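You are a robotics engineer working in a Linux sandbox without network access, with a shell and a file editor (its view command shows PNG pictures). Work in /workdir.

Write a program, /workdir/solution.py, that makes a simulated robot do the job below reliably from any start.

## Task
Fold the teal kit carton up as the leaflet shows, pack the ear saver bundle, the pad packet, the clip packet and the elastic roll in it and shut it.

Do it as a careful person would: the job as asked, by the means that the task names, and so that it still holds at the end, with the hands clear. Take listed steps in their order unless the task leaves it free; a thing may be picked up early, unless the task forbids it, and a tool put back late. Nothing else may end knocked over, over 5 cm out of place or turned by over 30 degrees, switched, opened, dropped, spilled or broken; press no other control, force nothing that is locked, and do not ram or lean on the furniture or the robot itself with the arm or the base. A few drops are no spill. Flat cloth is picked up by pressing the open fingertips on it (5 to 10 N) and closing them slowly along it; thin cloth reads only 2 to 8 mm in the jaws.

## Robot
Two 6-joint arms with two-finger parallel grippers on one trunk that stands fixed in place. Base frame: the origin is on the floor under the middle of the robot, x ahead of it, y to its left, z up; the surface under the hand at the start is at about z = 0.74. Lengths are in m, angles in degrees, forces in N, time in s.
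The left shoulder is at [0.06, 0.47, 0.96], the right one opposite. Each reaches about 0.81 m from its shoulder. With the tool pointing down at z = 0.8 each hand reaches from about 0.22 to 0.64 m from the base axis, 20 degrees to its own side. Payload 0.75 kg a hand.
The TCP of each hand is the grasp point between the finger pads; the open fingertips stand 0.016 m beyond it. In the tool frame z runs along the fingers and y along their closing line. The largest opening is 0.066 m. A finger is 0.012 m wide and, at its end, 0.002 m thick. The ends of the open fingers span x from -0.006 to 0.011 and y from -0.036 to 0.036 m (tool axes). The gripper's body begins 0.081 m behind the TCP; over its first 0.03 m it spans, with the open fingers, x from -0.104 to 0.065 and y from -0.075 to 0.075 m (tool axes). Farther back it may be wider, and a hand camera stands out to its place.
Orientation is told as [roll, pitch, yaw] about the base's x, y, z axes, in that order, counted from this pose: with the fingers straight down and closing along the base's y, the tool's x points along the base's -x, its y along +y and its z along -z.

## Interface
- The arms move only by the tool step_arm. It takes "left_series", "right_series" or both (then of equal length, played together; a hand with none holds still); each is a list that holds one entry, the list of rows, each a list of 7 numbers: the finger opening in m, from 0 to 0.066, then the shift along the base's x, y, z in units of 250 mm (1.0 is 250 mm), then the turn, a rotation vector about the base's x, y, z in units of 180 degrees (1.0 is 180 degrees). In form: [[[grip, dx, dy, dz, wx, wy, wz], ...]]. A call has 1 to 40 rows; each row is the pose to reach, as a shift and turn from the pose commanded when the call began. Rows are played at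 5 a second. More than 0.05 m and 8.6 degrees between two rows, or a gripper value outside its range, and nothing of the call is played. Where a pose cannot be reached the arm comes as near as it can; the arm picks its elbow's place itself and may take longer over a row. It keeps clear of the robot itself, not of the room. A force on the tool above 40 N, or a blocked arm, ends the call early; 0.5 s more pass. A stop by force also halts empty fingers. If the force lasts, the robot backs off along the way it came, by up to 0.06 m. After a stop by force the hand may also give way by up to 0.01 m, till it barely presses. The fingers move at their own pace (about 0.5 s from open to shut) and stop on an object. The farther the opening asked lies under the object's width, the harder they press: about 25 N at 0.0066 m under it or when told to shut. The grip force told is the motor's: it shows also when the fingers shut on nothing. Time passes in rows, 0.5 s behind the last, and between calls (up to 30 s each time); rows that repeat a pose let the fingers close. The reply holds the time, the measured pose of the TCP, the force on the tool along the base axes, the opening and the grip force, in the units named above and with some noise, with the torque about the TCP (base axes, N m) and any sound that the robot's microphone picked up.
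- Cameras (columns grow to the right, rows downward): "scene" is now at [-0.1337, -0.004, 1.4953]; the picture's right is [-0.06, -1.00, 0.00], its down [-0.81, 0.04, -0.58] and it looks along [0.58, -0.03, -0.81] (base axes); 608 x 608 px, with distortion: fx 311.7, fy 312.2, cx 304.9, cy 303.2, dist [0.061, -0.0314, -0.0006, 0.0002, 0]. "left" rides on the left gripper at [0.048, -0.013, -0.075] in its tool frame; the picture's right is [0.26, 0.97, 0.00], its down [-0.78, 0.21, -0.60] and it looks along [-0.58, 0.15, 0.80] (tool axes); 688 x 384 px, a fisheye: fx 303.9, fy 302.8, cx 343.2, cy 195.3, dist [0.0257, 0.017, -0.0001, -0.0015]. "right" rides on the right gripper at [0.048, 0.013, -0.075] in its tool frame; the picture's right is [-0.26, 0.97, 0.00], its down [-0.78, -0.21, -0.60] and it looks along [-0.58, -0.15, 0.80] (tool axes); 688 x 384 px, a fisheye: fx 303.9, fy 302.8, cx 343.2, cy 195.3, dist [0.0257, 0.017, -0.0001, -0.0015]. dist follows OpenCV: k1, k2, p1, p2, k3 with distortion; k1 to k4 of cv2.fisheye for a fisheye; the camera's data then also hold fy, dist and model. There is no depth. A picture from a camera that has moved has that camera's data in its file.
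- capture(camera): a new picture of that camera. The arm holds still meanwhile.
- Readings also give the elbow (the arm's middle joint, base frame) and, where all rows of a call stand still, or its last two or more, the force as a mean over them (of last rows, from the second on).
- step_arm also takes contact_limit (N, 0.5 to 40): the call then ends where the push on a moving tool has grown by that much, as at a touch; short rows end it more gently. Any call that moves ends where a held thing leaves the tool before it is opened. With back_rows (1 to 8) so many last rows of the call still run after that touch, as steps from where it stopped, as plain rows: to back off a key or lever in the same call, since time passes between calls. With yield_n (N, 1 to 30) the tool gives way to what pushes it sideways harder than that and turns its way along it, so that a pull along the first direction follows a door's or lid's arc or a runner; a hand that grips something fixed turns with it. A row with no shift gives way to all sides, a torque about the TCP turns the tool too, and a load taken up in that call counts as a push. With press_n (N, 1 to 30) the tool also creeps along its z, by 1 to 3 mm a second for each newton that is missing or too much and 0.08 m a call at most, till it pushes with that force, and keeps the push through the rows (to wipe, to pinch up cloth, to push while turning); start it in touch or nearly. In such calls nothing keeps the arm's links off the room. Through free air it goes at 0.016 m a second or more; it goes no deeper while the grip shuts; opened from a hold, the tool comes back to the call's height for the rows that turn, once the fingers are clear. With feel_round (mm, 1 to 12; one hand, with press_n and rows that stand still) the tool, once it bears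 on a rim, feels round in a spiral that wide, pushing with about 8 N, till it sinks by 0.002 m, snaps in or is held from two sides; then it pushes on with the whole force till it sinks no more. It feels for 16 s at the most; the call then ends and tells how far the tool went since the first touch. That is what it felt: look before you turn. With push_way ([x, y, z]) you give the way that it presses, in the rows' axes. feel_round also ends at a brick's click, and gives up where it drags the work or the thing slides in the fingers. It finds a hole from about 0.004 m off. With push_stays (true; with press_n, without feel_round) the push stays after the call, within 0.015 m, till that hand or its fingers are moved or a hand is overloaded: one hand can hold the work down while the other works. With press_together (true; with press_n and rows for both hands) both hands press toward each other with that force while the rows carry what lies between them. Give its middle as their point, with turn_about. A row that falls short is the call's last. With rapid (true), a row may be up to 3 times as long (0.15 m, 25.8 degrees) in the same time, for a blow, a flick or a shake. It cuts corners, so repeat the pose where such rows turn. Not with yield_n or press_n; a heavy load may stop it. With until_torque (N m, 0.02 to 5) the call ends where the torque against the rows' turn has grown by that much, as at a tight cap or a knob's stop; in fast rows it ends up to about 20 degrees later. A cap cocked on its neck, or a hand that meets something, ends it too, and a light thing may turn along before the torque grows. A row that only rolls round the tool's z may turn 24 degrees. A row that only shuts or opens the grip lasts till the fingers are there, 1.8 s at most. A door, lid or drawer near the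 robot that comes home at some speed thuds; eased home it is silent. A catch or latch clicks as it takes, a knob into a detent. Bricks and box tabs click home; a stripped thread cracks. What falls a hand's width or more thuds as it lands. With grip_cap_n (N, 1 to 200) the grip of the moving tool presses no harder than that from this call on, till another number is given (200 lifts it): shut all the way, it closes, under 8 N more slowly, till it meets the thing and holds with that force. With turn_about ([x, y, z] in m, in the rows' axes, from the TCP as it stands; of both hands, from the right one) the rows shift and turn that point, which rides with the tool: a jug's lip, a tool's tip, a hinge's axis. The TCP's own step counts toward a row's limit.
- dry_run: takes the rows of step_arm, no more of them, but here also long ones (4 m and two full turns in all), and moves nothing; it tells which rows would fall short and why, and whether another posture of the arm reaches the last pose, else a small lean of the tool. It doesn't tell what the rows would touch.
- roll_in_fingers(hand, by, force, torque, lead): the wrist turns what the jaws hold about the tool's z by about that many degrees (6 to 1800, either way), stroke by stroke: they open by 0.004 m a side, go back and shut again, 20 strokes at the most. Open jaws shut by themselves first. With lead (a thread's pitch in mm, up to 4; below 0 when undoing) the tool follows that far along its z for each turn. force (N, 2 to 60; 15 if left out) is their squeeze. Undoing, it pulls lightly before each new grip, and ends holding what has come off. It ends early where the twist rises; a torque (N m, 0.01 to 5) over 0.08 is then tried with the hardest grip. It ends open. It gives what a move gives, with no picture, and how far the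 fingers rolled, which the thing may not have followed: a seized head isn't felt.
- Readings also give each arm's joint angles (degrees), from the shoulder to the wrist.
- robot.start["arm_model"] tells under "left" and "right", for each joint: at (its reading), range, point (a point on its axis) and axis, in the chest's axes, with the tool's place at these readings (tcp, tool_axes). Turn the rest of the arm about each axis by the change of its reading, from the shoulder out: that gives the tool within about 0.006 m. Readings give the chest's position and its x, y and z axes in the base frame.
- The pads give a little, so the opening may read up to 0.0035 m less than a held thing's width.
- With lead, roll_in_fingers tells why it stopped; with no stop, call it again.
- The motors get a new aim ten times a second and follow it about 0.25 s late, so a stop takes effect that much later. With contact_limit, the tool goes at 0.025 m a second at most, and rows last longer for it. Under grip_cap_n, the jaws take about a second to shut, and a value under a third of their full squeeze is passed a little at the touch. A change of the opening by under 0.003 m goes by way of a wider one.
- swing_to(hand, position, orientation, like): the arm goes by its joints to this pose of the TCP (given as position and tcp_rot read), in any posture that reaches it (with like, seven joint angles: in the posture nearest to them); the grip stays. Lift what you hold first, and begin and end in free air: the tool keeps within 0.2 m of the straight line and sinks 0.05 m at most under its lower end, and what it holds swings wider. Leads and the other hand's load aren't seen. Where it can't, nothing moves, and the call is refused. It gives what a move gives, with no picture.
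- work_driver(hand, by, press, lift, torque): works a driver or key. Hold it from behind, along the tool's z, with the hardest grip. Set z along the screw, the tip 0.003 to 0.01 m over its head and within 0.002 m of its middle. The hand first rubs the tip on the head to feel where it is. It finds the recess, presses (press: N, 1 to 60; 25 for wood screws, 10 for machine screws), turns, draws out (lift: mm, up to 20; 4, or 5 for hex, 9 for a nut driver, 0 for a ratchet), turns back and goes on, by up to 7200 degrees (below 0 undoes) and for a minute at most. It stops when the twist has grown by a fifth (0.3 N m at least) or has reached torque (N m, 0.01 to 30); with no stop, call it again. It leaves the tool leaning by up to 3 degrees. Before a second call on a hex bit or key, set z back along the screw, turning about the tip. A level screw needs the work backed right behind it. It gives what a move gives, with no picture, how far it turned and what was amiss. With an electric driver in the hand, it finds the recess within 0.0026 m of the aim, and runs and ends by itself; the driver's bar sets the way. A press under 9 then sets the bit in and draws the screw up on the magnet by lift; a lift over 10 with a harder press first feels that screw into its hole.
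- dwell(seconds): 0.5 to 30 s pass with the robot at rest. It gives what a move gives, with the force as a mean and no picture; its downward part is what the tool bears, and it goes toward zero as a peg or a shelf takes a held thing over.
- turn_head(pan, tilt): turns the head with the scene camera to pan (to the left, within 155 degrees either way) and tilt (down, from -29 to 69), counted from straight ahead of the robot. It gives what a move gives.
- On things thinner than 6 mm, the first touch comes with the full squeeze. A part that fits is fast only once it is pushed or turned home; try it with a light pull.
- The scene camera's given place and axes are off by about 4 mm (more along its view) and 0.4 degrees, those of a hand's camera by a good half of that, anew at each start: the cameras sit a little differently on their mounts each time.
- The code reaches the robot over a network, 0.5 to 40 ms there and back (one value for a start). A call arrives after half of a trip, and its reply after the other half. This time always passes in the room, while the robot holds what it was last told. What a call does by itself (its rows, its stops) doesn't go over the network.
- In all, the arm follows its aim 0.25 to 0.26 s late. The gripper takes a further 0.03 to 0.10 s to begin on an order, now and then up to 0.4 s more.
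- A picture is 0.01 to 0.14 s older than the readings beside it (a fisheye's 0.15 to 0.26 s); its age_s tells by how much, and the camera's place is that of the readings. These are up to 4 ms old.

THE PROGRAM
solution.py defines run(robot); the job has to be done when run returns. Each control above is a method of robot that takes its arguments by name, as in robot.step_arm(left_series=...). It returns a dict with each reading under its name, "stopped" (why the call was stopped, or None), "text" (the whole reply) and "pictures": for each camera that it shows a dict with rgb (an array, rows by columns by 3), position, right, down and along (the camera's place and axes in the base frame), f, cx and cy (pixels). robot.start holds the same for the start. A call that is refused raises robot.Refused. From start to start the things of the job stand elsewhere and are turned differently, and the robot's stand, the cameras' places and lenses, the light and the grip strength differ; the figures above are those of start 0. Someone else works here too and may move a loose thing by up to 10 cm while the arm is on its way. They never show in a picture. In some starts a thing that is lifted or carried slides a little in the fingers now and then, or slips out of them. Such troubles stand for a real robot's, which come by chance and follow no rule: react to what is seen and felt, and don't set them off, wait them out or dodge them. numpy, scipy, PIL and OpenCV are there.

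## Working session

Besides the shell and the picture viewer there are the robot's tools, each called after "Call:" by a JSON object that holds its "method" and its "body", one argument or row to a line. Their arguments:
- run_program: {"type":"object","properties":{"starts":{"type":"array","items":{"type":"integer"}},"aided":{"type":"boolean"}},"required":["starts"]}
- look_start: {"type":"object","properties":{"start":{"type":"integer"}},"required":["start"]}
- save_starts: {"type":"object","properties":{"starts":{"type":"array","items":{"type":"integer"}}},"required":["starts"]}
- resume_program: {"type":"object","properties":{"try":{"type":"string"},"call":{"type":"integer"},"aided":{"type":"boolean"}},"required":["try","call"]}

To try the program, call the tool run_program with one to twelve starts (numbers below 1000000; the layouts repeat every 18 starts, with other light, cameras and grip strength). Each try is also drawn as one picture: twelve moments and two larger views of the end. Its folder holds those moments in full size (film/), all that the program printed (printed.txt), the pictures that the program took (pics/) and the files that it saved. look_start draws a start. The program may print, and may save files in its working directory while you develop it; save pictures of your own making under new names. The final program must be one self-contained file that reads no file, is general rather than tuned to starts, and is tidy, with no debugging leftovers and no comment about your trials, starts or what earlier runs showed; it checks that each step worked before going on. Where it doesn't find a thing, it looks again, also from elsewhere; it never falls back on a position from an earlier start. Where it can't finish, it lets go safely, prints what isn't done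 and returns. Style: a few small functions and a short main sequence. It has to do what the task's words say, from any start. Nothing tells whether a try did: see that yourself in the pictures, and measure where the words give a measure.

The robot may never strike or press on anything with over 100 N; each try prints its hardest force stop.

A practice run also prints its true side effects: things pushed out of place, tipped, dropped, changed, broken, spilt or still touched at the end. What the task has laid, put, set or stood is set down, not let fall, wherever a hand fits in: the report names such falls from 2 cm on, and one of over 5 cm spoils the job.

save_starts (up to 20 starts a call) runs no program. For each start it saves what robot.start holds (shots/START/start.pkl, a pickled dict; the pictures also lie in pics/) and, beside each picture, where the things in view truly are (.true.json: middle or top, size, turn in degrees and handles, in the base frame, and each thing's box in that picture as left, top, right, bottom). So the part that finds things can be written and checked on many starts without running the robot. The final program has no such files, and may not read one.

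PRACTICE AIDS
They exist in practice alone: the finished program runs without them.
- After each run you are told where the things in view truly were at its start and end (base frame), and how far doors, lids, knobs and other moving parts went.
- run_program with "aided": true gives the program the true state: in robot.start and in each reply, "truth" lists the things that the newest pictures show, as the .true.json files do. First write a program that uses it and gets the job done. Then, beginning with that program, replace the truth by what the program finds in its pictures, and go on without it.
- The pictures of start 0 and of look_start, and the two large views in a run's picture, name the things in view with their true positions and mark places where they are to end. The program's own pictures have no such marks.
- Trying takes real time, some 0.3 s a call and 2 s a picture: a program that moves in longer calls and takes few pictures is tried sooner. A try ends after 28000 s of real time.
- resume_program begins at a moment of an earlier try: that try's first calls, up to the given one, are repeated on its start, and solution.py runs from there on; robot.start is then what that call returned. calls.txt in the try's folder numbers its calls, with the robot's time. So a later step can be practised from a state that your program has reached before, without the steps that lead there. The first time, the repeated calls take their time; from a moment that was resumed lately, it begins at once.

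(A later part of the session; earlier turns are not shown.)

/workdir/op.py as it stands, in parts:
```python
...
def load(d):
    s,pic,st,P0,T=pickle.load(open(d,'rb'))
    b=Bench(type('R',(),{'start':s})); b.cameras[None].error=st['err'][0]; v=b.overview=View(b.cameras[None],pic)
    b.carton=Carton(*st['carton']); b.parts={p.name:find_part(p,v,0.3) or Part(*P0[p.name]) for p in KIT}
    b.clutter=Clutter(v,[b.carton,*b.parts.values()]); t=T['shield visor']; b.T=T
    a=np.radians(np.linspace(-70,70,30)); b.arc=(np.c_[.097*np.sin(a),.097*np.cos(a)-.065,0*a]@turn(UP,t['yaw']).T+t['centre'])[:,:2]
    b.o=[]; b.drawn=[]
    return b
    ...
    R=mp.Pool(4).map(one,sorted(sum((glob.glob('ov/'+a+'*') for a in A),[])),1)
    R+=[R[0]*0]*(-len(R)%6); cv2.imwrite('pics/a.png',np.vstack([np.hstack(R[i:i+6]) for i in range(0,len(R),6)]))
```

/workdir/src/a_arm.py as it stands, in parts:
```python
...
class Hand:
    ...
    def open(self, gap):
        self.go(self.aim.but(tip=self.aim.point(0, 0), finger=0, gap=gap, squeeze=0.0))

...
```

```bash
cd /workdir; cp -r src old/src_0910; for s in 120 123; do echo "== $s"; awk '/== mark 9/{f=1} f' runs/108_start$s/out.txt | cut -c1-200 | head -40; done; cat src/x_debug.py
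```

```text
== 120
== mark 9 call 348 t 717.6 
move ear saver bundle left yaw 15 roll 0 lean 12 to 0.367 0.025 0
   ear  490,152/15 s0.50 err -1,-2/0 z10
354 at part l e-1,-2,0 F0 g43.8/0 
356 carried l e2,-1,5 F-1 g23.2/14 C354,-83,741/176/0
   ear  370,25/0 s0.48 err -4,-1/0 z10
363 see 354,-124/175.9 err -2,-2/-0.1 wt=81(90) iw=100(89)
369 brought r e0,-1,-2 F-2 g39.8/0 wt=90 iw=89 bw=17 C382,-17,741/180/0
372 see 380,-21/180.1 err -2,-4/0.1 wt=81(90) iw=100(89)
move pad packet left yaw -90 roll 0 lean 12 to 0.420 -0.040 -90
   pad  378,245/-92 s0.32 err 3,-5/-2 z11
378 at part l e-1,0,0 F0 g66.0/0 
380 carried l e0,2,-1 F0 g46.5/16 
   pad  422,-43/-90 s0.44 err -3,-6/-2 z14
387 see 381,-20/179.9 err -2,-3/-0.1 wt=81(90) iw=100(89)
move clip packet left yaw 226 roll 0 lean 12 to 0.338 -0.073 -90
   clip 295,132/154 s0.46 err -1,-6/-1 z11
393 see 382,-20/180.2 err -1,-3/0.2 wt=81(90) iw=100(89)
move clip packet left yaw 334 roll 0 lean 12 to 0.340 -0.075 -90
   clip 295,137/334 s0.40 err -1,-1/-1 z11
398 at part l e-1,0,0 F0 g60.1/0 
400 carried l e3,-1,9 F0 g38.7/16 
   clip 342,-80/-92 s0.47 err -2,-5/-2 z14
407 see 380,-20/180.0 err -3,-3/0.0 wt=81(90) iw=100(89)
move clip packet left yaw -92 roll 0 lean 12 to 0.338 -0.073 -90
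   clip 342,-80/-90 s0.53 err -2,-5/0 z14
412 at part l e-1,2,0 F-1 g60.7/0 
414 carried l e0,2,-4 F-1 g38.7/15 
   clip 338,-73/-92 s0.41 err -5,-5/-2 z14
421 see 380,-20/180.1 err -3,-3/0.1 wt=81(90) iw=100(89)
move elastic roll left yaw 320 roll 0 lean 12 to 0.340 -0.018 -90
   elas 405,170/320 s0.63 err 3,-4/0 z10
426 at part l e1,0,1 F0 g65.7/0 
428 carried l e2,0,7 F-1 g48.8/16 
   elas 340,-18/-90 s0.69 err -3,-6/0 z13
435 see 381,-20/180.1 err -2,-3/0.1 wt=81(90) iw=100(89)
== mark 10 call 436 t 860.1 
439 see 381,-21/180.2 err -2,-4/0.2 wt=81(90) iw=100(89) lbe=98(90)
442 lid up r e0,-1,1 F-1 g66.0/0 bw=78 l=6 C383,-14,741/180/0
443 lid 70 r e1,0,1 F0 g66.0/0 bw=90 l=68 
== 123
== mark 9 call 325 t 696.1 
move ear saver bundle left yaw 176 roll -19 lean 12 to 0.372 0.022 0
   ear  245,268/176 s0.21 err -6,1/-1 z10
STOP 16 row 13 (row 13: joint 6 at its end (1 is at the shoulder); short by 0.002 m and 
STOP 5 row 3 (row 3: joint 6 at its end (1 is at the shoulder); short by 0.01 m and 9.0
STOP 4 row 2 (row 2: joint 6 at its end (1 is at the shoulder); short by 0.003 m and 2.
STOP 4 row 2 (row 2: joint 6 at its end (1 is at the shoulder); short by 0.004 m and 2.
STOP 4 row 2 (row 2: joint 6 at its end (1 is at the shoulder); short by 0.004 m and 2.
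FAILED the left arm is blocked

import pickle, time, base64, zlib, traceback
LOG=[]; SEEN={}; TRUE={}; STATES={}; BASE=0; FIRST=0; STOP=99; STATE=None; EXTRA=[]; RESUMES={}
OUT=open('out.txt','w') if __name__!='dry' else None
def say(*a): print(*a,file=OUT,flush=True)
NM={('side',1):'right side',('side',-1):'left side',('wing',1):'right lid wing',('wing',-1):'left lid wing','front':'front wall','top':'wall top','inner':'inner wall','back':'back wall','lid':'lid','flap':'lid flap',**{('ear',s,e):f'{a} {b} ear' for s,a in((1,'right'),(-1,'left')) for e,b in((1,'back'),(-1,'front'))}}
def short(n): return ''.join(w[0] for w in n.split())
def note(r): TRUE.update({t['name'].replace('teal kit carton','').strip():t for t in r.get('truth',[])})
class Spy:
    def __init__(s,robot): s.r=robot; s.start=robot.start; s.Refused=robot.Refused; note(s.start)
    def __getattr__(s,n):
        def f(**k):
            r=getattr(s.r,n)(**k); LOG.append((n,k,r)); note(r)
            if 'heard' in r: say('   SOUND',BASE+len(LOG),r['heard'])
            return r
        return f
def angs():
    T=TRUE; s=''
    for n,t in T.items():
        if 'now' in t and abs(t['now']-SEEN.get(n,0))>1.4: SEEN[n]=t['now']; s+=short(n)+'=%.0f '%t['now']
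    if '' in T:
        c=np.r_[np.array(T['']['centre'])*1000,T['']['yaw']%360,T['']['tilt']]
        if abs(c-SEEN.get('C',0)).max()>1.8: SEEN['C']=c; s+='C%.0f,%.0f,%.0f/%.0f/%.0f'%tuple(c)
    return s
def rep(h,tag=''):
    say(BASE+len(LOG),tag,h.side[0],'e%.0f,%.0f,%.0f'%tuple(h.error().round(3)*1000+0),'F%d'%h.reply[h.side+'_contact_force'][2],'g%.1f/%.0f'%(h.width*1000,h.reply[h.side+'_grip_force']),angs())
def report(b,c,doubtful=()):
    s='%d see %.0f,%.0f/%.1f'%(BASE+len(LOG),*c.origin[:2]*1000,c.yaw); LOG[-1][2]['belief']=[(*x.origin[:2],x.yaw,x.folds) for x in (b.carton,c)],doubtful
    if '' in TRUE: s+=' err %.0f,%.0f/%.1f'%(*(c.origin-TRUE['']['centre'])[:2]*1000,c.yaw-TRUE['']['yaw']%360)
    for k,n in NM.items():
        t=TRUE.get(n,{}).get('now')
        if k in doubtful or abs(c.folds[k]-(b.carton.folds[k] if t is None else t))>6: s+=' %s=%.0f'%(short(n),c.folds[k])+('' if t is None else '(%.0f)'%t)
    say(s)
def report_part(b,p):
    if not p: return say('  part not seen')
    t=TRUE.get(p.name); say('  ',p.name[:4],'%.0f,%.0f/%.0f s%.2f'%(p.x*1000,p.y*1000,p.yaw,search.score),'err %.0f,%.0f/%.0f z%.0f'%(*(p.middle-t['centre'])[:2]*1000,0 if p.round else (p.yaw-t['yaw']+90)%180-90,t['centre'][2]*1000-740) if t else '')
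def state(b):
    c=b.carton
    return dict(off=[h.offsets for h in b.hands],aims=[vars(h.aim) for h in b.hands],err=[k.error for k in b.cameras.values()],carton=c and (*c.origin[:2],c.yaw,c.folds),parts={k:tuple(p) for k,p in b.parts.items()},clutter=b.clutter and (b.clutter.plain,b.clutter.wary),eye=b.clutter and b.clutter.view.pose,clicks=b.left.clicks)
def restore(b,s):
    for h,o in zip(b.hands,s['off']): h.offsets=o
    for k,e in zip(b.cameras.values(),s['err']): k.error=e
    b.carton=Carton(*s['carton']); b.parts={k:Part(*p) for k,p in s['parts'].items()}; b.clutter=Clutter.__new__(Clutter); b.clutter.plain,b.clutter.wary=s['clutter'] if len(s['clutter'])==2 else [s['clutter']]*2; b.left.clicks=s['clicks']
    b.clutter.view=View.__new__(View); b.clutter.view.pose=s['eye']
    b.left.take_stock()
    for h,a in zip(b.hands,s['aims']): h.aim=h.aim.but(gap=a['gap'],squeeze=a['squeeze'])
    for h,a in zip(b.hands,s['aims']):
        if a['push'].any(): h.go(Aim(**a))
def mark(b,name):
    b.left.reply=b.right.reply=b.robot.dwell(seconds=0.5); STATES[name]=BASE+len(LOG),state(b); say('== mark',name,'call',BASE+len(LOG),'t',b.left.reply['clock'],angs())
def run(robot):
    global FIRST,BASE,STOP,STATE,EXTRA
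    if robot.start['clock']>1: FIRST,BASE,STOP,STATE,EXTRA=RESUMES[min(RESUMES,key=lambda t:abs(t-robot.start['clock']))]
    b=Bench(Spy(robot))
    try:
        if STATE: restore(b,pickle.loads(zlib.decompress(base64.b64decode(STATE))))
        for i,(name,step) in enumerate(STEPS):
            if FIRST<=i<STOP: step(b); mark(b,i+1)
        for f in EXTRA: globals()[f](b)
    except Failed as e: say('FAILED',e)
    except Exception: say(traceback.format_exc())
    finally: pickle.dump((robot.start,LOG),open('log.pkl','wb')); pickle.dump({**STATES,'end':(0,state(b))},open('states.pkl','wb'))
```

```bash
cd /workdir && cat src/f_shut.py; for s in 119; do echo "== $s"; awk '/== mark 10/{f=1} f' runs/108_start$s/out.txt | cut -c1-220 | head -50; done
```

```text
# ---------------------------------------------------------------- shutting

def before_front(carton, ahead, height, down=0):
    """The open left hand facing the front wall, with its fingertips so many mm outside that and over the table."""
    return Aim(carton.at(0, -END - ahead / 1000, height / 1000), leaning(carton.axes[:, 1], 47), 0.066, push=-UP * down)


def lid_seen(bench, back, lid, flap):
    """Looks at the lid, expected with these folds, and returns how far it is turned over: 180 degrees when shut."""
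    bench.carton = bench.carton.folded({'back': back, 'lid': lid, 'flap': flap})
    bench.locate(bench.left, 'lid', 'flap')
    return bench.carton.folds['back'] + bench.carton.folds['lid']


def swing_lid_over(bench):
    """Pushes the back wall up and the lid over from behind, while the left hand keeps the box from sliding."""
    (left, right), carton = bench.hands, bench.carton
    right.go(*[under_lid(carton, *stage).but(gap=0.0) for stage in [(45, 0.45), (10, 0.42), (10, 0.315)]])
    left.go(before_front(carton, 30, 80), before_front(carton, 7, 36))
    right.go(under_lid(carton, 30, 0.315).but(gap=0.0), *[behind_lid(carton, *stage) for stage in [
        (45, 0, 0.15, 60), (60, 0, 0.13, 66), (72, 2, 0.09, 66), (82, 3, 0.054, 66)]])
    rep(right, 'lid up')  # DEBUG
    right.go(behind_lid(carton, 91, 8, lean=66), behind_lid(carton, 92, 22, lean=66),
             *[behind_lid(carton, 92 - lid / 60, lid) for lid in (28, 35, 43, 50, 60, 70)], step=0.006)
    rep(right, 'lid 70')  # DEBUG
    left.go(before_front(carton, 35, 55), before_front(carton, 50, 130))
    return lid_seen(bench, 90, 67, 70) > 145


def tuck_flap(bench):
    """Pushes the flap in with the left fingertips and draws it down behind the front wall."""
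    (left, right), carton = bench.hands, bench.carton
    lid, flap = carton.folds['lid'], carton.folds['flap']
    for lid, flap, off in [(lid, flap, 30), (lid, flap, 2), (lid, 92, 0), (lid + 2, 115, -1), (75, 116, -1), (79, 114, -1)]:
        tip = carton.folded({'lid': lid, 'flap': flap}).on('flap', np.array([0, 0.374, -off / 1000]))
        left.go(left.aim.but(tip=tip), step=0.008)
        rep(left, 'tuck')  # DEBUG
    right.go(behind_lid(carton, 90, 83).but(push=-UP * 5), step=0.004)
    rep(right, '83')  # DEBUG
    left.go(before_front(carton, 25, 75), before_front(carton, 40, 120))
    return lid_seen(bench, 90, 84, 93) > 168 and bench.carton.folds['flap'] > 82


def press_lid(bench):
    (left, right), carton = bench.hands, bench.carton
    left.go(before_front(carton, -32, 115), before_front(carton, -32, 80))
    left.go(before_front(carton, -32, 62, 2), step=0.005, wait=25)
    rep(left, 'shut')  # DEBUG


def shut_lid(bench):
    left, right = bench.hands
    for _ in range(4):
        left.go(Aim(bench.carton.at(0, -0.12, 0.12), leaning(bench.carton.axes[:, 1], 5), 0.066))
        bench.locate(left)
        bring(bench, PACKING_PLACE, 0.05)
        tucked = swing_lid_over(bench) and tuck_flap(bench)
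        if tucked:
            press_lid(bench)
        right.go(right.aim.moved(-right.aim.axes[:, 2] * 0.12))
        left.go(left.aim.moved(UP * 0.03), before_front(bench.carton, 40, 130))
        rep(left, 'free')  # DEBUG
        bench.stand_by(right)
        if lid_seen(bench, *((90, 90, 90) if tucked else (52, 44, 70))) > 174:
            return bench.stand_by(left)
    raise Failed('the lid would not stay shut')
== 119
== mark 10 call 417 t 827.2 C375,-10,741/181/0
420 see 373,-18/180.1 err -2,-8/-0.9 wt=81(92) iw=100(87) rfe=83(90) lbe=99(92)
423 lid up r e1,-2,0 F0 g65.9/0 bw=80 l=6 
424 lid 70 r e2,-1,2 F0 g65.9/0 bw=90 l=66 C375,-8,741/181/0
427 see 376,-15/180.2 err 1,-7/-0.8 wt=81(92) iw=100(87) l=66(66) lf=66(67) rfe=83(90) lbe=99(92) lfe=83(90)
428 tuck l e-1,1,-1 F-1 g65.9/0 
429 tuck l e-1,1,-2 F0 g65.9/0 lf=70 
430 tuck l e1,2,0 F0 g65.9/0 lf=96 
431 tuck l e1,3,-1 F-1 g65.9/0 bw=89 l=68 lf=116 
432 tuck l e1,1,0 F-1 g65.9/0 l=70 lf=113 
433 tuck l e0,3,-2 F-1 g65.9/0 l=68 lf=91 
434 83 r e3,2,12 F12 g65.9/0 bw=90 lf=104 C378,-2,741/181/0
437 see 378,-7/180.7 err 0,-5/-0.3 wt=81(92) iw=100(87) l=75(74) lf=66(67) rfe=83(90) lbe=99(92) lfe=83(90)
439 free l e0,0,0 F-1 g65.9/0 bw=54 rbe=92 l=45 lf=67 C375,-4,741/181/0
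442 see 375,-11/180.2 err 0,-7/-0.8 wt=79(92) iw=101(87) l=42(42) lf=68(67) rfe=83(90) lbe=98(91) lfe=83(90)
445 see 375,-13/180.2 err -0,-9/-0.8 wt=79(92) iw=101(87) lbe=99(91)
448 lid up r e0,-1,1 F0 g65.9/0 bw=56 l=50 
449 lid 70 r e1,-1,1 F0 g65.9/0 bw=90 l=67 C376,-2,741/181/0
452 see 376,-8/180.5 err 0,-6/-0.5 wt=79(92) iw=101(87) l=68(67) lf=68(67) lbe=99(91)
453 tuck l e-1,1,-2 F-2 g65.9/0 
454 tuck l e-1,2,-2 F-1 g65.9/0 lf=69 
455 tuck l e1,1,-1 F-1 g65.9/0 bw=88 l=69 lf=96 
456 tuck l e1,3,-1 F0 g65.9/0 bw=86 l=71 lf=114 C377,0,741/181/0
457 tuck l e2,2,0 F-1 g65.9/0 rbe=90 l=74 lbe=89 lf=112 
458 tuck l e2,2,0 F-2 g65.9/0 l=70 lf=89 
459 83 r e4,2,13 F12 g65.9/0 bw=90 l=66 lf=103 C379,5,741/181/0
462 see 379,-1/181.0 err 0,-6/-0.0 wt=79(92) iw=101(87) l=75(74) lf=67(67) lbe=99(90)
464 free l e1,1,1 F-2 g65.9/0 bw=54 l=46 lf=67 C377,3,741/181/0
467 see 377,-5/180.2 err -0,-8/-0.8 wt=77(92) iw=101(87) l=43(46) lf=68(67) lbe=99(89) lfe=83(90)
470 see 376,-5/180.2 err -1,-8/-0.8 wt=77(92) iw=101(87) lbe=99(89)
473 lid up r e-1,-1,1 F2 g65.9/0 ls=90 bw=56 l=49 
474 lid 70 r e7,3,21 F18 g64.1/0 bw=91 rbe=102 lbe=103 C381,9,741/182/0
477 see 425,2/180.0 err 44,-8/-2.0 wt=77(92) iw=101(87) l=67(49) lf=82(67) rbe=94(102)
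478 tuck l e-1,1,-1 F-2 g65.9/0 rbe=100 lbe=100 
479 tuck l e0,2,-1 F-1 g65.9/0 rbe=98 lbe=98 
480 tuck l e0,1,0 F-1 g65.9/0 
481 tuck l e-1,0,-1 F0 g65.9/0 rbe=96 lbe=96 
482 tuck l e0,1,-1 F0 g65.9/0 
483 tuck l e2,0,-1 F-2 g65.9/0 C382,11,741/182/0
484 83 r e-1,12,28 F23 g62.6/0 rbe=94 l=53 lbe=92 C420,27,741/182/0
487 see 441,21/182.7 err 21,-6/0.7 wt=76(92) iw=101(87) l=56(54) lf=68(67) lbe=99(92)
489 free l e0,1,-1 F-2 g65.9/0 bw=52 rbe=90 l=44 lbe=89 C421,20,741/182/0
492 see 422,12/181.0 err 1,-8/-1.0 wt=75(92) iw=102(87) l=43(44) lf=69(67) lbe=99(89)
495 see 421,12/181.0 err -0,-8/-1.0 wt=75(92) iw=102(87) lbe=99(89)
STOP 21 stopped in row 21 (right hand): the force on the tool passed its limit at 40 N (
STOP 3 stopped in row 3 (right hand): the force on the tool passed its limit at 40 N (t
507 brought r e0,0,-1 F-3 g40.0/0 rs=90 bw=49 rlw=93 l=53 lf=23 C451,38,741/183/0
510 see 507,37/201.1 err 3,-12/-0.9 wt=76(91) iw=102(88) l=45(53) lf=69(23) lbe=99(90)
513 see 582,73/218.6 err 8,-10/-1.4 wt=76(91) iw=102(88) bw=54(41) l=48(73) lf=69(23) lbe=99(90)
516 see 585,69/219.9 err 5,-18/-1.1 wt=77(91) iw=102(88) bw=53(39) l=59(75) lf=69(28) lbe=99(90)
```

```bash
cd /workdir && cat lg.py | head -30; cat tp.py | head -30; ls runs/108_start119/pics | tail -40 | tr '\n' ' '; awk '/== mark 8/{f=1} /== mark 10/{f=0} f' runs/108_start119/out.txt | cut -c1-160
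```

```text
import pickle,sys,glob
d=sorted(glob.glob('runs/*'))[-1] if len(sys.argv)<2 or sys.argv[1]=='-' else glob.glob('runs/'+sys.argv[1]+'*')[0]
a,b=(int(sys.argv[2]),int(sys.argv[3])) if len(sys.argv)>3 else (1,999)
s,L=pickle.load(open(d+'/log.pkl','rb'))
for i,(n,k,r) in enumerate(L,1):
    if n!='capture' and a<=i<=b:
        print(i,n,r['clock'],{a:r[a] for a in r if not a.startswith(('left','right','chest','head','clock','text','truth','pictures','stop'))},' '.join('%s=%.1f'%(''.join(w[0] for w in t['name'].split()[3:]),t['now']) for t in sorted(r.get('truth',[]),key=lambda t:t['name']) if 'now' in t))
"""tp.py run side a b : fingertips in the true carton frame"""
import pickle,sys,glob
src=''.join(open(f).read() for f in sorted(glob.glob('src/[a-b]_*.py'))); exec(''.join(l for l in src.splitlines(True) if '# DEBUG' not in l))
d=sorted(glob.glob('runs/*'))[-1] if sys.argv[1]=='-' else glob.glob('runs/'+sys.argv[1]+'*')[0]
s,L=pickle.load(open(d+'/log.pkl','rb')); st=pickle.load(open(d+'/states.pkl','rb'))['end'][1]
h=Hand.__new__(Hand); h.side=sys.argv[2]; h.offsets=st['off'][h.side=='right']; c=None
for i,(n,k,r) in enumerate(L,1):
    if 'belief' in r: c=Carton(*r['belief'][0][1])
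    if n!='capture' and n!='dry_run' and int(sys.argv[3])<=i<=int(sys.argv[4]):
        h.reply=r; a=h.here()
        print(i,n,*[((a.point(f,h.width)-c.origin)@c.axes*1000).round(1) for f in(-1,1)],r[h.side+'_contact_force'],h.width)
498_scene.json 498_scene.png 499_left.json 499_left.png 503_scene.json 503_scene.png 504_left.json 504_left.png 506_scene.json 506_scene.png 507_left.json 507_left.png 513_scene.json 513_scene.png 514_left.json 514_left.png 523_scene.json 523_scene.png 524_left.json 524_left.png 528_scene.json 528_scene.png 529_left.json 529_left.png 531_scene.json 531_scene.png 532_left.json 532_left.png 546_scene.json 546_scene.png 547_right.json 547_right.png 549_scene.json 549_scene.png 550_right.json 550_right.png 552_scene.json 552_scene.png 553_right.json 553_right.png == mark 8 call 299 t 585.0 l=4 
301 wing held r e-1,-1,1 F1 g2.2/21 bw=56 
304 free r e-1,-2,2 F-2 g29.9/0 bw=18 l=-0 llw=74 C370,-16,741/178/0
306 caught r e-1,-2,-1 F-3 g65.9/0 l=4 
STOP 40 stopped in row 26 (right hand): the held thing left the tool; the commanded pose
313 flat r e4,-3,1 F0 g7.2/7 llw=166 C367,-17,741/175/0
314 rest r e1,-1,-1 F0 g65.9/0 llw=95 
316 see 366,-29/174.6 err -1,-12/-0.4 llw=95(95) wt=80(92) iw=100(87) bw=57(18) rfe=80(90) lfe=83(90)
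STOP 40 stopped in row 26 (right hand): the held thing left the tool; the commanded pose
324 flat r e4,-2,1 F0 g5.4/21 llw=172 C364,-15,741/174/0
325 rest r e1,0,0 F-1 g65.9/0 llw=102 
327 see 363,-27/173.4 err -1,-12/-0.6 llw=101(102) wt=80(92) iw=100(87) bw=56(18) rfe=80(90) lfe=83(90)
329 wing held r e0,1,1 F0 g2.2/21 bw=56 
332 free r e1,0,0 F0 g29.9/0 bw=16 rlw=73 
334 caught r e-1,-1,0 F-1 g65.9/0 
337 flat r e-3,2,0 F0 g6.5/7 rlw=167 C366,-13,741/176/0
338 rest r e-2,-1,0 F-3 g65.9/0 rlw=96 
340 see 367,-25/174.6 err 1,-12/-1.4 rlw=96(96) wt=80(92) iw=100(87) bw=55(16) rfe=80(90) lfe=83(90)
342 flap held r e-1,0,0 F-2 g2.2/21 l=2 
345 flap rest r e-1,1,-1 F-3 g40.0/0 bw=18 l=-1 lf=68 
347 see 364,-24/174.1 err -2,-11/-0.9 rlw=96(96) llw=102(102) wt=80(92) iw=100(87) bw=20(18) l=-2(-1) lf=69(68) rfe=80(90) lfe=83(90)
== mark 9 call 349 t 710.6 
move ear saver bundle left yaw -90 roll 0 lean 12 to 0.370 0.025 0
   ear  430,180/-90 s0.34 err 2,-8/-1 z10
355 at part l e1,-1,1 F0 g43.9/0 
357 carried l e0,0,4 F-1 g23.0/14 
   ear  370,25/0 s0.43 err 0,-8/-1 z13
364 see 363,-22/174.3 err -3,-9/-0.7 wt=80(92) iw=100(87) rfe=80(90) lfe=83(90)
370 brought r e0,0,0 F-2 g40.0/0 C376,-10,741/181/0
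373 see 377,-20/180.0 err 1,-10/-1.0 wt=80(92) iw=100(87) rfe=80(90) lfe=83(90)
move pad packet left yaw 44 roll 0 lean 12 to 0.417 -0.038 -90
   pad  508,178/44 s0.50 err 2,-13/-1 z11
379 at part l e-2,1,-1 F-1 g65.9/0 
381 carried l e2,-1,10 F0 g46.4/14 
   pad  420,-43/-90 s0.49 err -2,-12/-1 z14
388 see 376,-18/179.7 err -2,-8/-1.3 wt=80(92) iw=100(87) rfe=80(90) lfe=83(90)
move clip packet left yaw 156 roll 0 lean 12 to 0.335 -0.073 -90
   clip 267,202/156 s0.48 err 3,-6/-2 z11
393 at part l e0,0,3 F6 g59.4/0 C378,-10,741/181/0
395 carried l e1,-1,9 F0 g38.9/14 
   clip 338,-78/-92 s0.47 err -2,-11/-3 z14
402 see 376,-18/179.8 err -2,-8/-1.2 wt=80(92) iw=100(87) rfe=80(90) lfe=83(90)
move elastic roll left yaw 300 roll 0 lean 12 to 0.333 -0.018 -90
   elas 280,145/300 s0.61 err 1,-5/0 z10
407 at part l e0,0,0 F-1 g65.9/0 
409 carried l e0,0,5 F-2 g49.0/16 
   elas 330,-23/-90 s0.67 err -2,-10/0 z13
416 see 373,-18/180.1 err -2,-8/-0.9 wt=81(92) iw=100(87) rfe=80(90) lfe=83(90)
```

```bash
cd /workdir && cat > pv.py <<'EOF'
"""pv.py run call... : montage of captured pictures (scene cropped)"""
import pickle,sys,glob,cv2,numpy as np
d=glob.glob('runs/'+sys.argv[1].replace('_','*')+'*')[0]
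s,L=pickle.load(open(d+'/log.pkl','rb')); R=[]; base=0
for a in sys.argv[2:]:
    if a[0]=='b': base=int(a[1:]); continue
    n,k,r=L[int(a)-1-base]; im=np.array(r['pictures'][k['camera']]['rgb'])[:,:,::-1].astype('uint8')
    if k['camera']=='scene': im=cv2.resize(im[220:388,150:450],(688,384),interpolation=cv2.INTER_CUBIC)
    im=im.copy(); cv2.putText(im,a,(5,20),0,.7,(0,0,255),2); R.append(im)
R+=[R[0]*0]*(len(R)%2); cv2.imwrite('pics/a.png',np.vstack([np.hstack(R[i:i+2]) for i in range(0,len(R),2)]))
EOF
python3 pv.py 108_119 426 427 436 437; python3 lg.py 108_start119 422 442 | cut -c1-200
```

```text
422 step_arm 837.1 {} bw=19.0 fw=89.5 iw=87.1 llw=101.6 ls=90.1 l=-1.5 lf=67.8 rlw=96.0 rs=90.3 wt=92.1
423 step_arm 840.4 {} bw=79.7 fw=89.5 iw=87.1 lbe=91.4 llw=101.6 l=6.3 rbe=93.2 rlw=96.0 rs=90.3 wt=92.1
424 step_arm 845.0 {} bw=90.5 fw=89.5 iw=87.1 lbe=92.3 llw=101.6 l=65.6 lf=67.2 rbe=93.2 rlw=96.0 wt=92.1
425 step_arm 847.1 {} bw=90.5 fw=89.5 iw=87.1 lbe=92.3 llw=101.6 l=65.6 lf=67.2 rbe=93.1 rlw=96.0 wt=92.1
428 step_arm 849.5 {} bw=90.5 fw=89.5 iw=87.1 lbe=92.3 llw=101.6 l=65.5 lf=67.2 rbe=93.1 rlw=96.0 wt=92.1
429 step_arm 851.2 {} bw=90.5 fw=89.5 iw=87.1 lbe=92.3 llw=101.6 l=65.6 lf=69.7 rbe=93.1 rlw=96.0 wt=92.1
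430 step_arm 852.6 {} bw=90.0 fw=89.5 iw=87.1 lbe=92.3 llw=101.6 l=66.8 lf=96.0 rbe=93.1 rlw=96.0 wt=92.1
431 step_arm 853.9 {} bw=88.8 fw=89.5 iw=87.1 lbe=92.3 llw=101.5 l=67.8 lf=115.5 rbe=93.1 rlw=96.0 wt=92.1
432 step_arm 855.4 {} bw=88.7 fw=89.5 iw=87.1 lbe=92.3 llw=101.5 l=69.9 lf=113.1 rbe=93.1 rlw=96.0 wt=92.1
433 step_arm 856.9 {} bw=88.8 fw=89.5 iw=87.1 lbe=92.3 llw=101.5 l=67.6 lf=91.0 rbe=93.1 rlw=96.0 wt=92.1
434 step_arm 858.6 {} bw=90.5 fw=89.5 iw=87.1 lbe=92.6 llw=101.5 l=66.7 lf=103.5 rbe=93.2 rlw=96.0 wt=92.1
435 step_arm 860.3 {} bw=89.1 fw=89.5 iw=87.1 lbe=92.4 llw=101.5 l=74.0 lf=66.7 rbe=93.2 rlw=96.0 wt=92.1
438 step_arm 862.7 {} bw=54.0 fw=89.5 iw=87.1 lbe=91.3 llw=101.5 l=44.8 lf=66.7 rbe=92.1 rlw=96.0 wt=92.1
439 step_arm 864.2 {} bw=54.0 fw=89.5 iw=87.1 lbe=91.3 llw=101.5 l=44.8 lf=66.7 rbe=92.1 rlw=96.0 wt=92.1
440 step_arm 866.7 {} fw=89.5 iw=87.1 ls=90.1 l=41.7 rs=90.3 wt=92.1
```

View /workdir/pics/a.png

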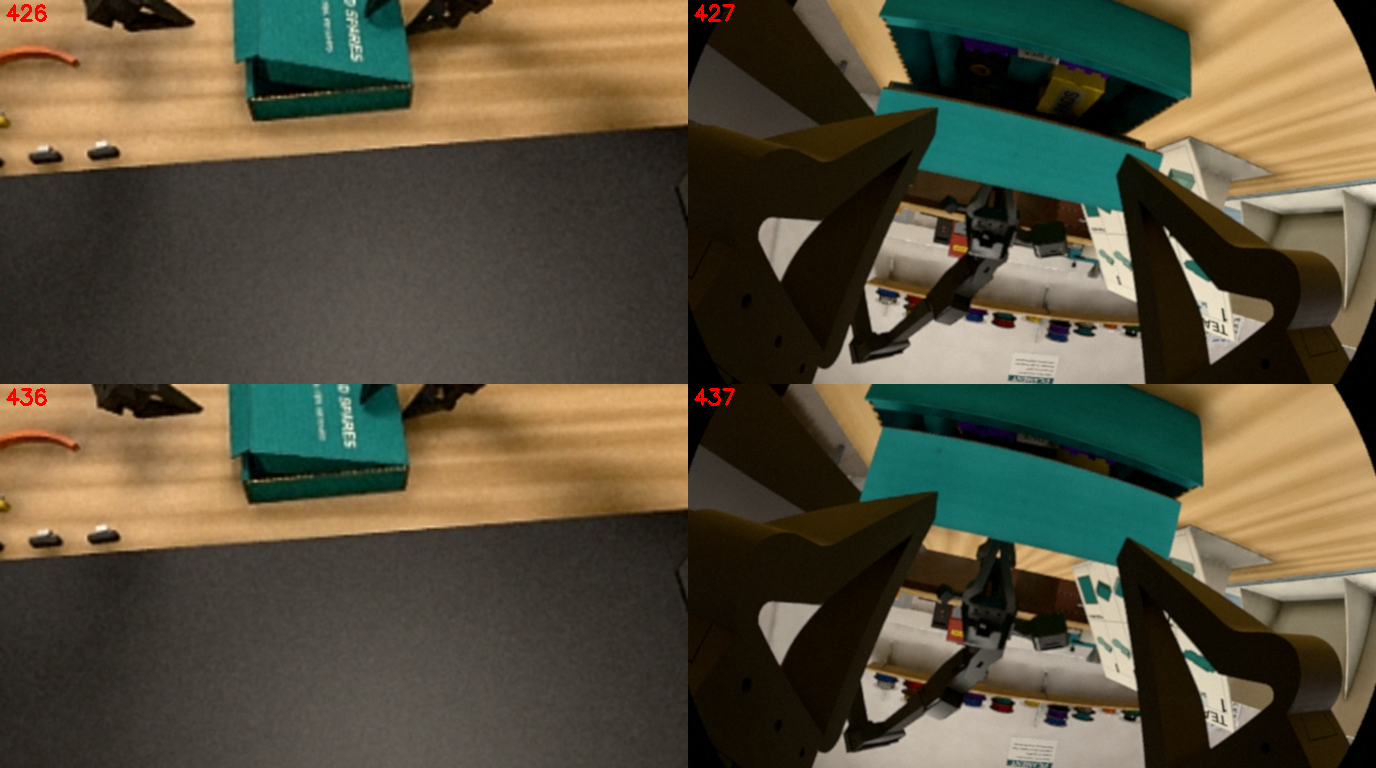

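```bash
cd /workdir && python3 - <<'EOF'
import pickle
s,L=pickle.load(open('runs/108_start123/log.pkl','rb'))
for i,(n,k,r) in enumerate(L,1):
    if i>=325 and n not in('capture',): print(i,n,r.get('left_joint angles'),r.get('left_position'),len(k.get('left_series',[[]])[0]))
EOF
awk '/== mark 5/{f=1} f' runs/108_start109/out.txt | cut -c1-170 | head -70
```

```text
325 dwell [53.5, 43.2, 0.0, 68.9, 11.6, 53.6, 47.5] [0.377, -0.0134, 0.8343] 0
326 step_arm [53.5, 43.2, 0.0, 68.9, 11.6, 53.6, 47.5] [0.377, -0.0133, 0.8345] 0
327 dry_run None None 3
328 dry_run None None 3
329 dry_run None None 3
330 dry_run None None 2
331 step_arm [30.1, 2.7, 0.0, 136.1, 29.0, 46.9, -173.8] [0.2536, 0.2758, 0.8442] 33
333 step_arm [30.3, 14.7, 0.0, 138.7, 39.0, 35.2, -89.6] [0.2486, 0.2753, 0.7808] 40
334 step_arm [30.7, 17.3, 0.0, 138.7, 41.2, 32.6, -175.4] [0.249, 0.2749, 0.7682] 16
335 swing_to [32.5, 17.1, 0.0, 138.7, 24.0, 27.6, -154.2] [0.2621, 0.2962, 0.7593] 0
336 swing_to [32.5, 17.1, 0.0, 138.7, 24.2, 27.6, -154.5] [0.262, 0.2962, 0.7594] 0
337 swing_to [32.5, 17.1, 0.0, 138.7, 24.2, 27.6, -154.5] [0.262, 0.2962, 0.7594] 0
338 step_arm [31.8, 17.1, 0.0, 139.0, 34.4, 30.5, -174.9] [0.2504, 0.2846, 0.7638] 5
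339 swing_to [33.3, 16.9, 0.0, 139.0, 22.4, 27.2, -158.9] [0.26, 0.2971, 0.7595] 0
340 swing_to [33.3, 16.8, 0.0, 139.0, 22.0, 27.2, -158.6] [0.2604, 0.2975, 0.7594] 0
341 swing_to [33.3, 16.8, 0.0, 139.0, 22.0, 27.2, -158.4] [0.2604, 0.2975, 0.7594] 0
342 step_arm [32.0, 17.2, 0.0, 139.1, 33.4, 29.6, -175.4] [0.2522, 0.2857, 0.7622] 4
343 swing_to [34.1, 16.9, 0.0, 139.0, 22.2, 27.1, -159.6] [0.2578, 0.2944, 0.7595] 0
344 swing_to [34.0, 16.9, 0.0, 139.0, 22.3, 27.2, -159.9] [0.2577, 0.2947, 0.7595] 0
345 swing_to [34.0, 16.8, 0.0, 139.0, 22.3, 27.2, -159.9] [0.2577, 0.2947, 0.7595] 0
346 step_arm [32.5, 17.0, 0.0, 139.0, 32.8, 29.3, -175.2] [0.2526, 0.2844, 0.7628] 4
347 swing_to [33.9, 16.8, 0.0, 139.0, 21.4, 26.4, -160.0] [0.2613, 0.2955, 0.7594] 0
348 swing_to [33.8, 16.8, 0.0, 139.0, 21.2, 26.7, -159.8] [0.2609, 0.2962, 0.7595] 0
349 swing_to [33.8, 16.7, 0.0, 139.0, 21.2, 26.7, -159.8] [0.261, 0.2961, 0.7595] 0
350 step_arm [32.6, 16.9, 0.0, 139.0, 32.7, 28.9, -175.4] [0.2536, 0.2841, 0.7627] 4
351 swing_to [34.3, 16.8, 0.0, 139.0, 21.1, 26.4, -159.6] [0.2606, 0.2943, 0.7593] 0
352 swing_to [34.2, 16.8, 0.0, 139.0, 21.0, 26.4, -159.5] [0.2607, 0.2952, 0.7592] 0
353 swing_to [34.2, 16.8, 0.0, 139.0, 21.0, 26.4, -159.5] [0.2608, 0.2952, 0.7593] 0
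== mark 5 call 309 t 572.7 C378,-125,741/181/0
313 see 376,-124/180.5 err -2,1/-0.5
317 under l e4,5,0 F1 g0.0/0 rs=81 C376,-127,761/180/9
322 see 380,-128/179.8 err 3,2/-0.2
324 hold r e-1,-2,-1 F19 g0.0/0 fw=6 rs=88 iw=3 wt=3 C376,-131,741/180/0
STOP 40 stopped in row 38 (left hand): the force on the tool passed its limit at 40 N (t
STOP 20 stopped in row 15 (left hand): the force on the tool passed its limit at 40 N (t
334 rolled l e5,0,4 F0 g17.7/0 lfe=96 fw=5 iw=8 wt=150 rfe=97 C384,-141,741/177/0
335 pinch l e2,-5,11 F0 g0.0/26 fw=6 rs=85 rfe=99 C383,-138,741/177/0
339 see 383,-164/177.1 err -1,-4/0.1 fw=6(11) wt=94(87) iw=93(2)
343 see 382,-158/177.1 err -2,2/0.1 wt=94(87) iw=93(2)
349 brought r e1,0,-1 F0 g39.7/0 lfe=81 fw=11 iw=2 wt=87 rfe=80 C389,-123,741/181/0
352 see 386,-124/180.4 err -3,-1/-0.6 wt=94(87) iw=93(2)
356 under l e1,-1,1 F0 g0.0/26 rs=82 C388,-122,761/181/9
361 see 391,-123/180.4 err 2,0/-0.6 wt=94(87) iw=93(2)
363 hold r e-2,-1,-1 F18 g0.0/26 rs=88 C389,-123,741/181/0
STOP 15 stopped in row 9 (left hand): the force on the tool passed its limit at 40 N (th
370 rolled l e3,-1,4 F0 g17.7/0 lfe=102 fw=6 rs=84 iw=8 wt=153 rfe=102 C394,-130,741/179/0
371 pinch l e3,-5,10 F0 g0.0/26 ls=81 fw=7 
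375 see 393,-131/178.8 err -1,-0/-0.2 fw=4(9) wt=87(91) iw=95(3)
379 see 391,-129/178.9 err -3,2/-0.1 iw=95(3)
383 under l e1,-1,1 F-1 g0.0/25 lfe=81 fw=9 rs=81 iw=3 wt=91 rfe=81 C393,-130,761/179/9
388 see 394,-130/179.0 err -0,-0/-0.0 iw=95(3)
390 hold r e-2,-1,-1 F19 g0.0/26 rs=88 C394,-130,741/179/0
393 rolled l e-1,-1,3 F0 g17.7/0 lfe=105 fw=6 rs=84 iw=8 wt=156 rfe=107 C394,-132,741/179/0
394 pinch l e3,-7,11 F-1 g0.0/25 ls=79 lfe=95 fw=9 rs=82 iw=5 wt=145 rfe=96 
398 see 390,-91/177.4 err -3,-0/-0.6 fw=9(10) wt=83(93) iw=16(3)
402 see 391,-90/177.5 err -2,1/-0.5 wt=83(93) iw=16(3)
406 under l e-1,2,-1 F-1 g0.0/24 lfe=81 iw=3 wt=93 rfe=81 C393,-90,762/178/9
411 see 392,-91/177.6 err -2,-1/-0.4 wt=82(93) iw=15(3)
413 hold r e0,-2,-1 F15 g0.0/25 rs=88 C394,-90,741/178/0
416 rolled l e-1,-3,4 F0 g18.2/0 lfe=108 rs=83 iw=7 wt=156 rfe=111 C394,-92,741/177/0
417 pinch l e3,-5,10 F-3 g0.0/23 lfe=99 rs=81 wt=150 rfe=100 
421 see 393,-49/176.6 err -1,-1/-0.4 fw=11(11) wt=82(94) iw=17(3)
FAILED the front wall would not roll over
```

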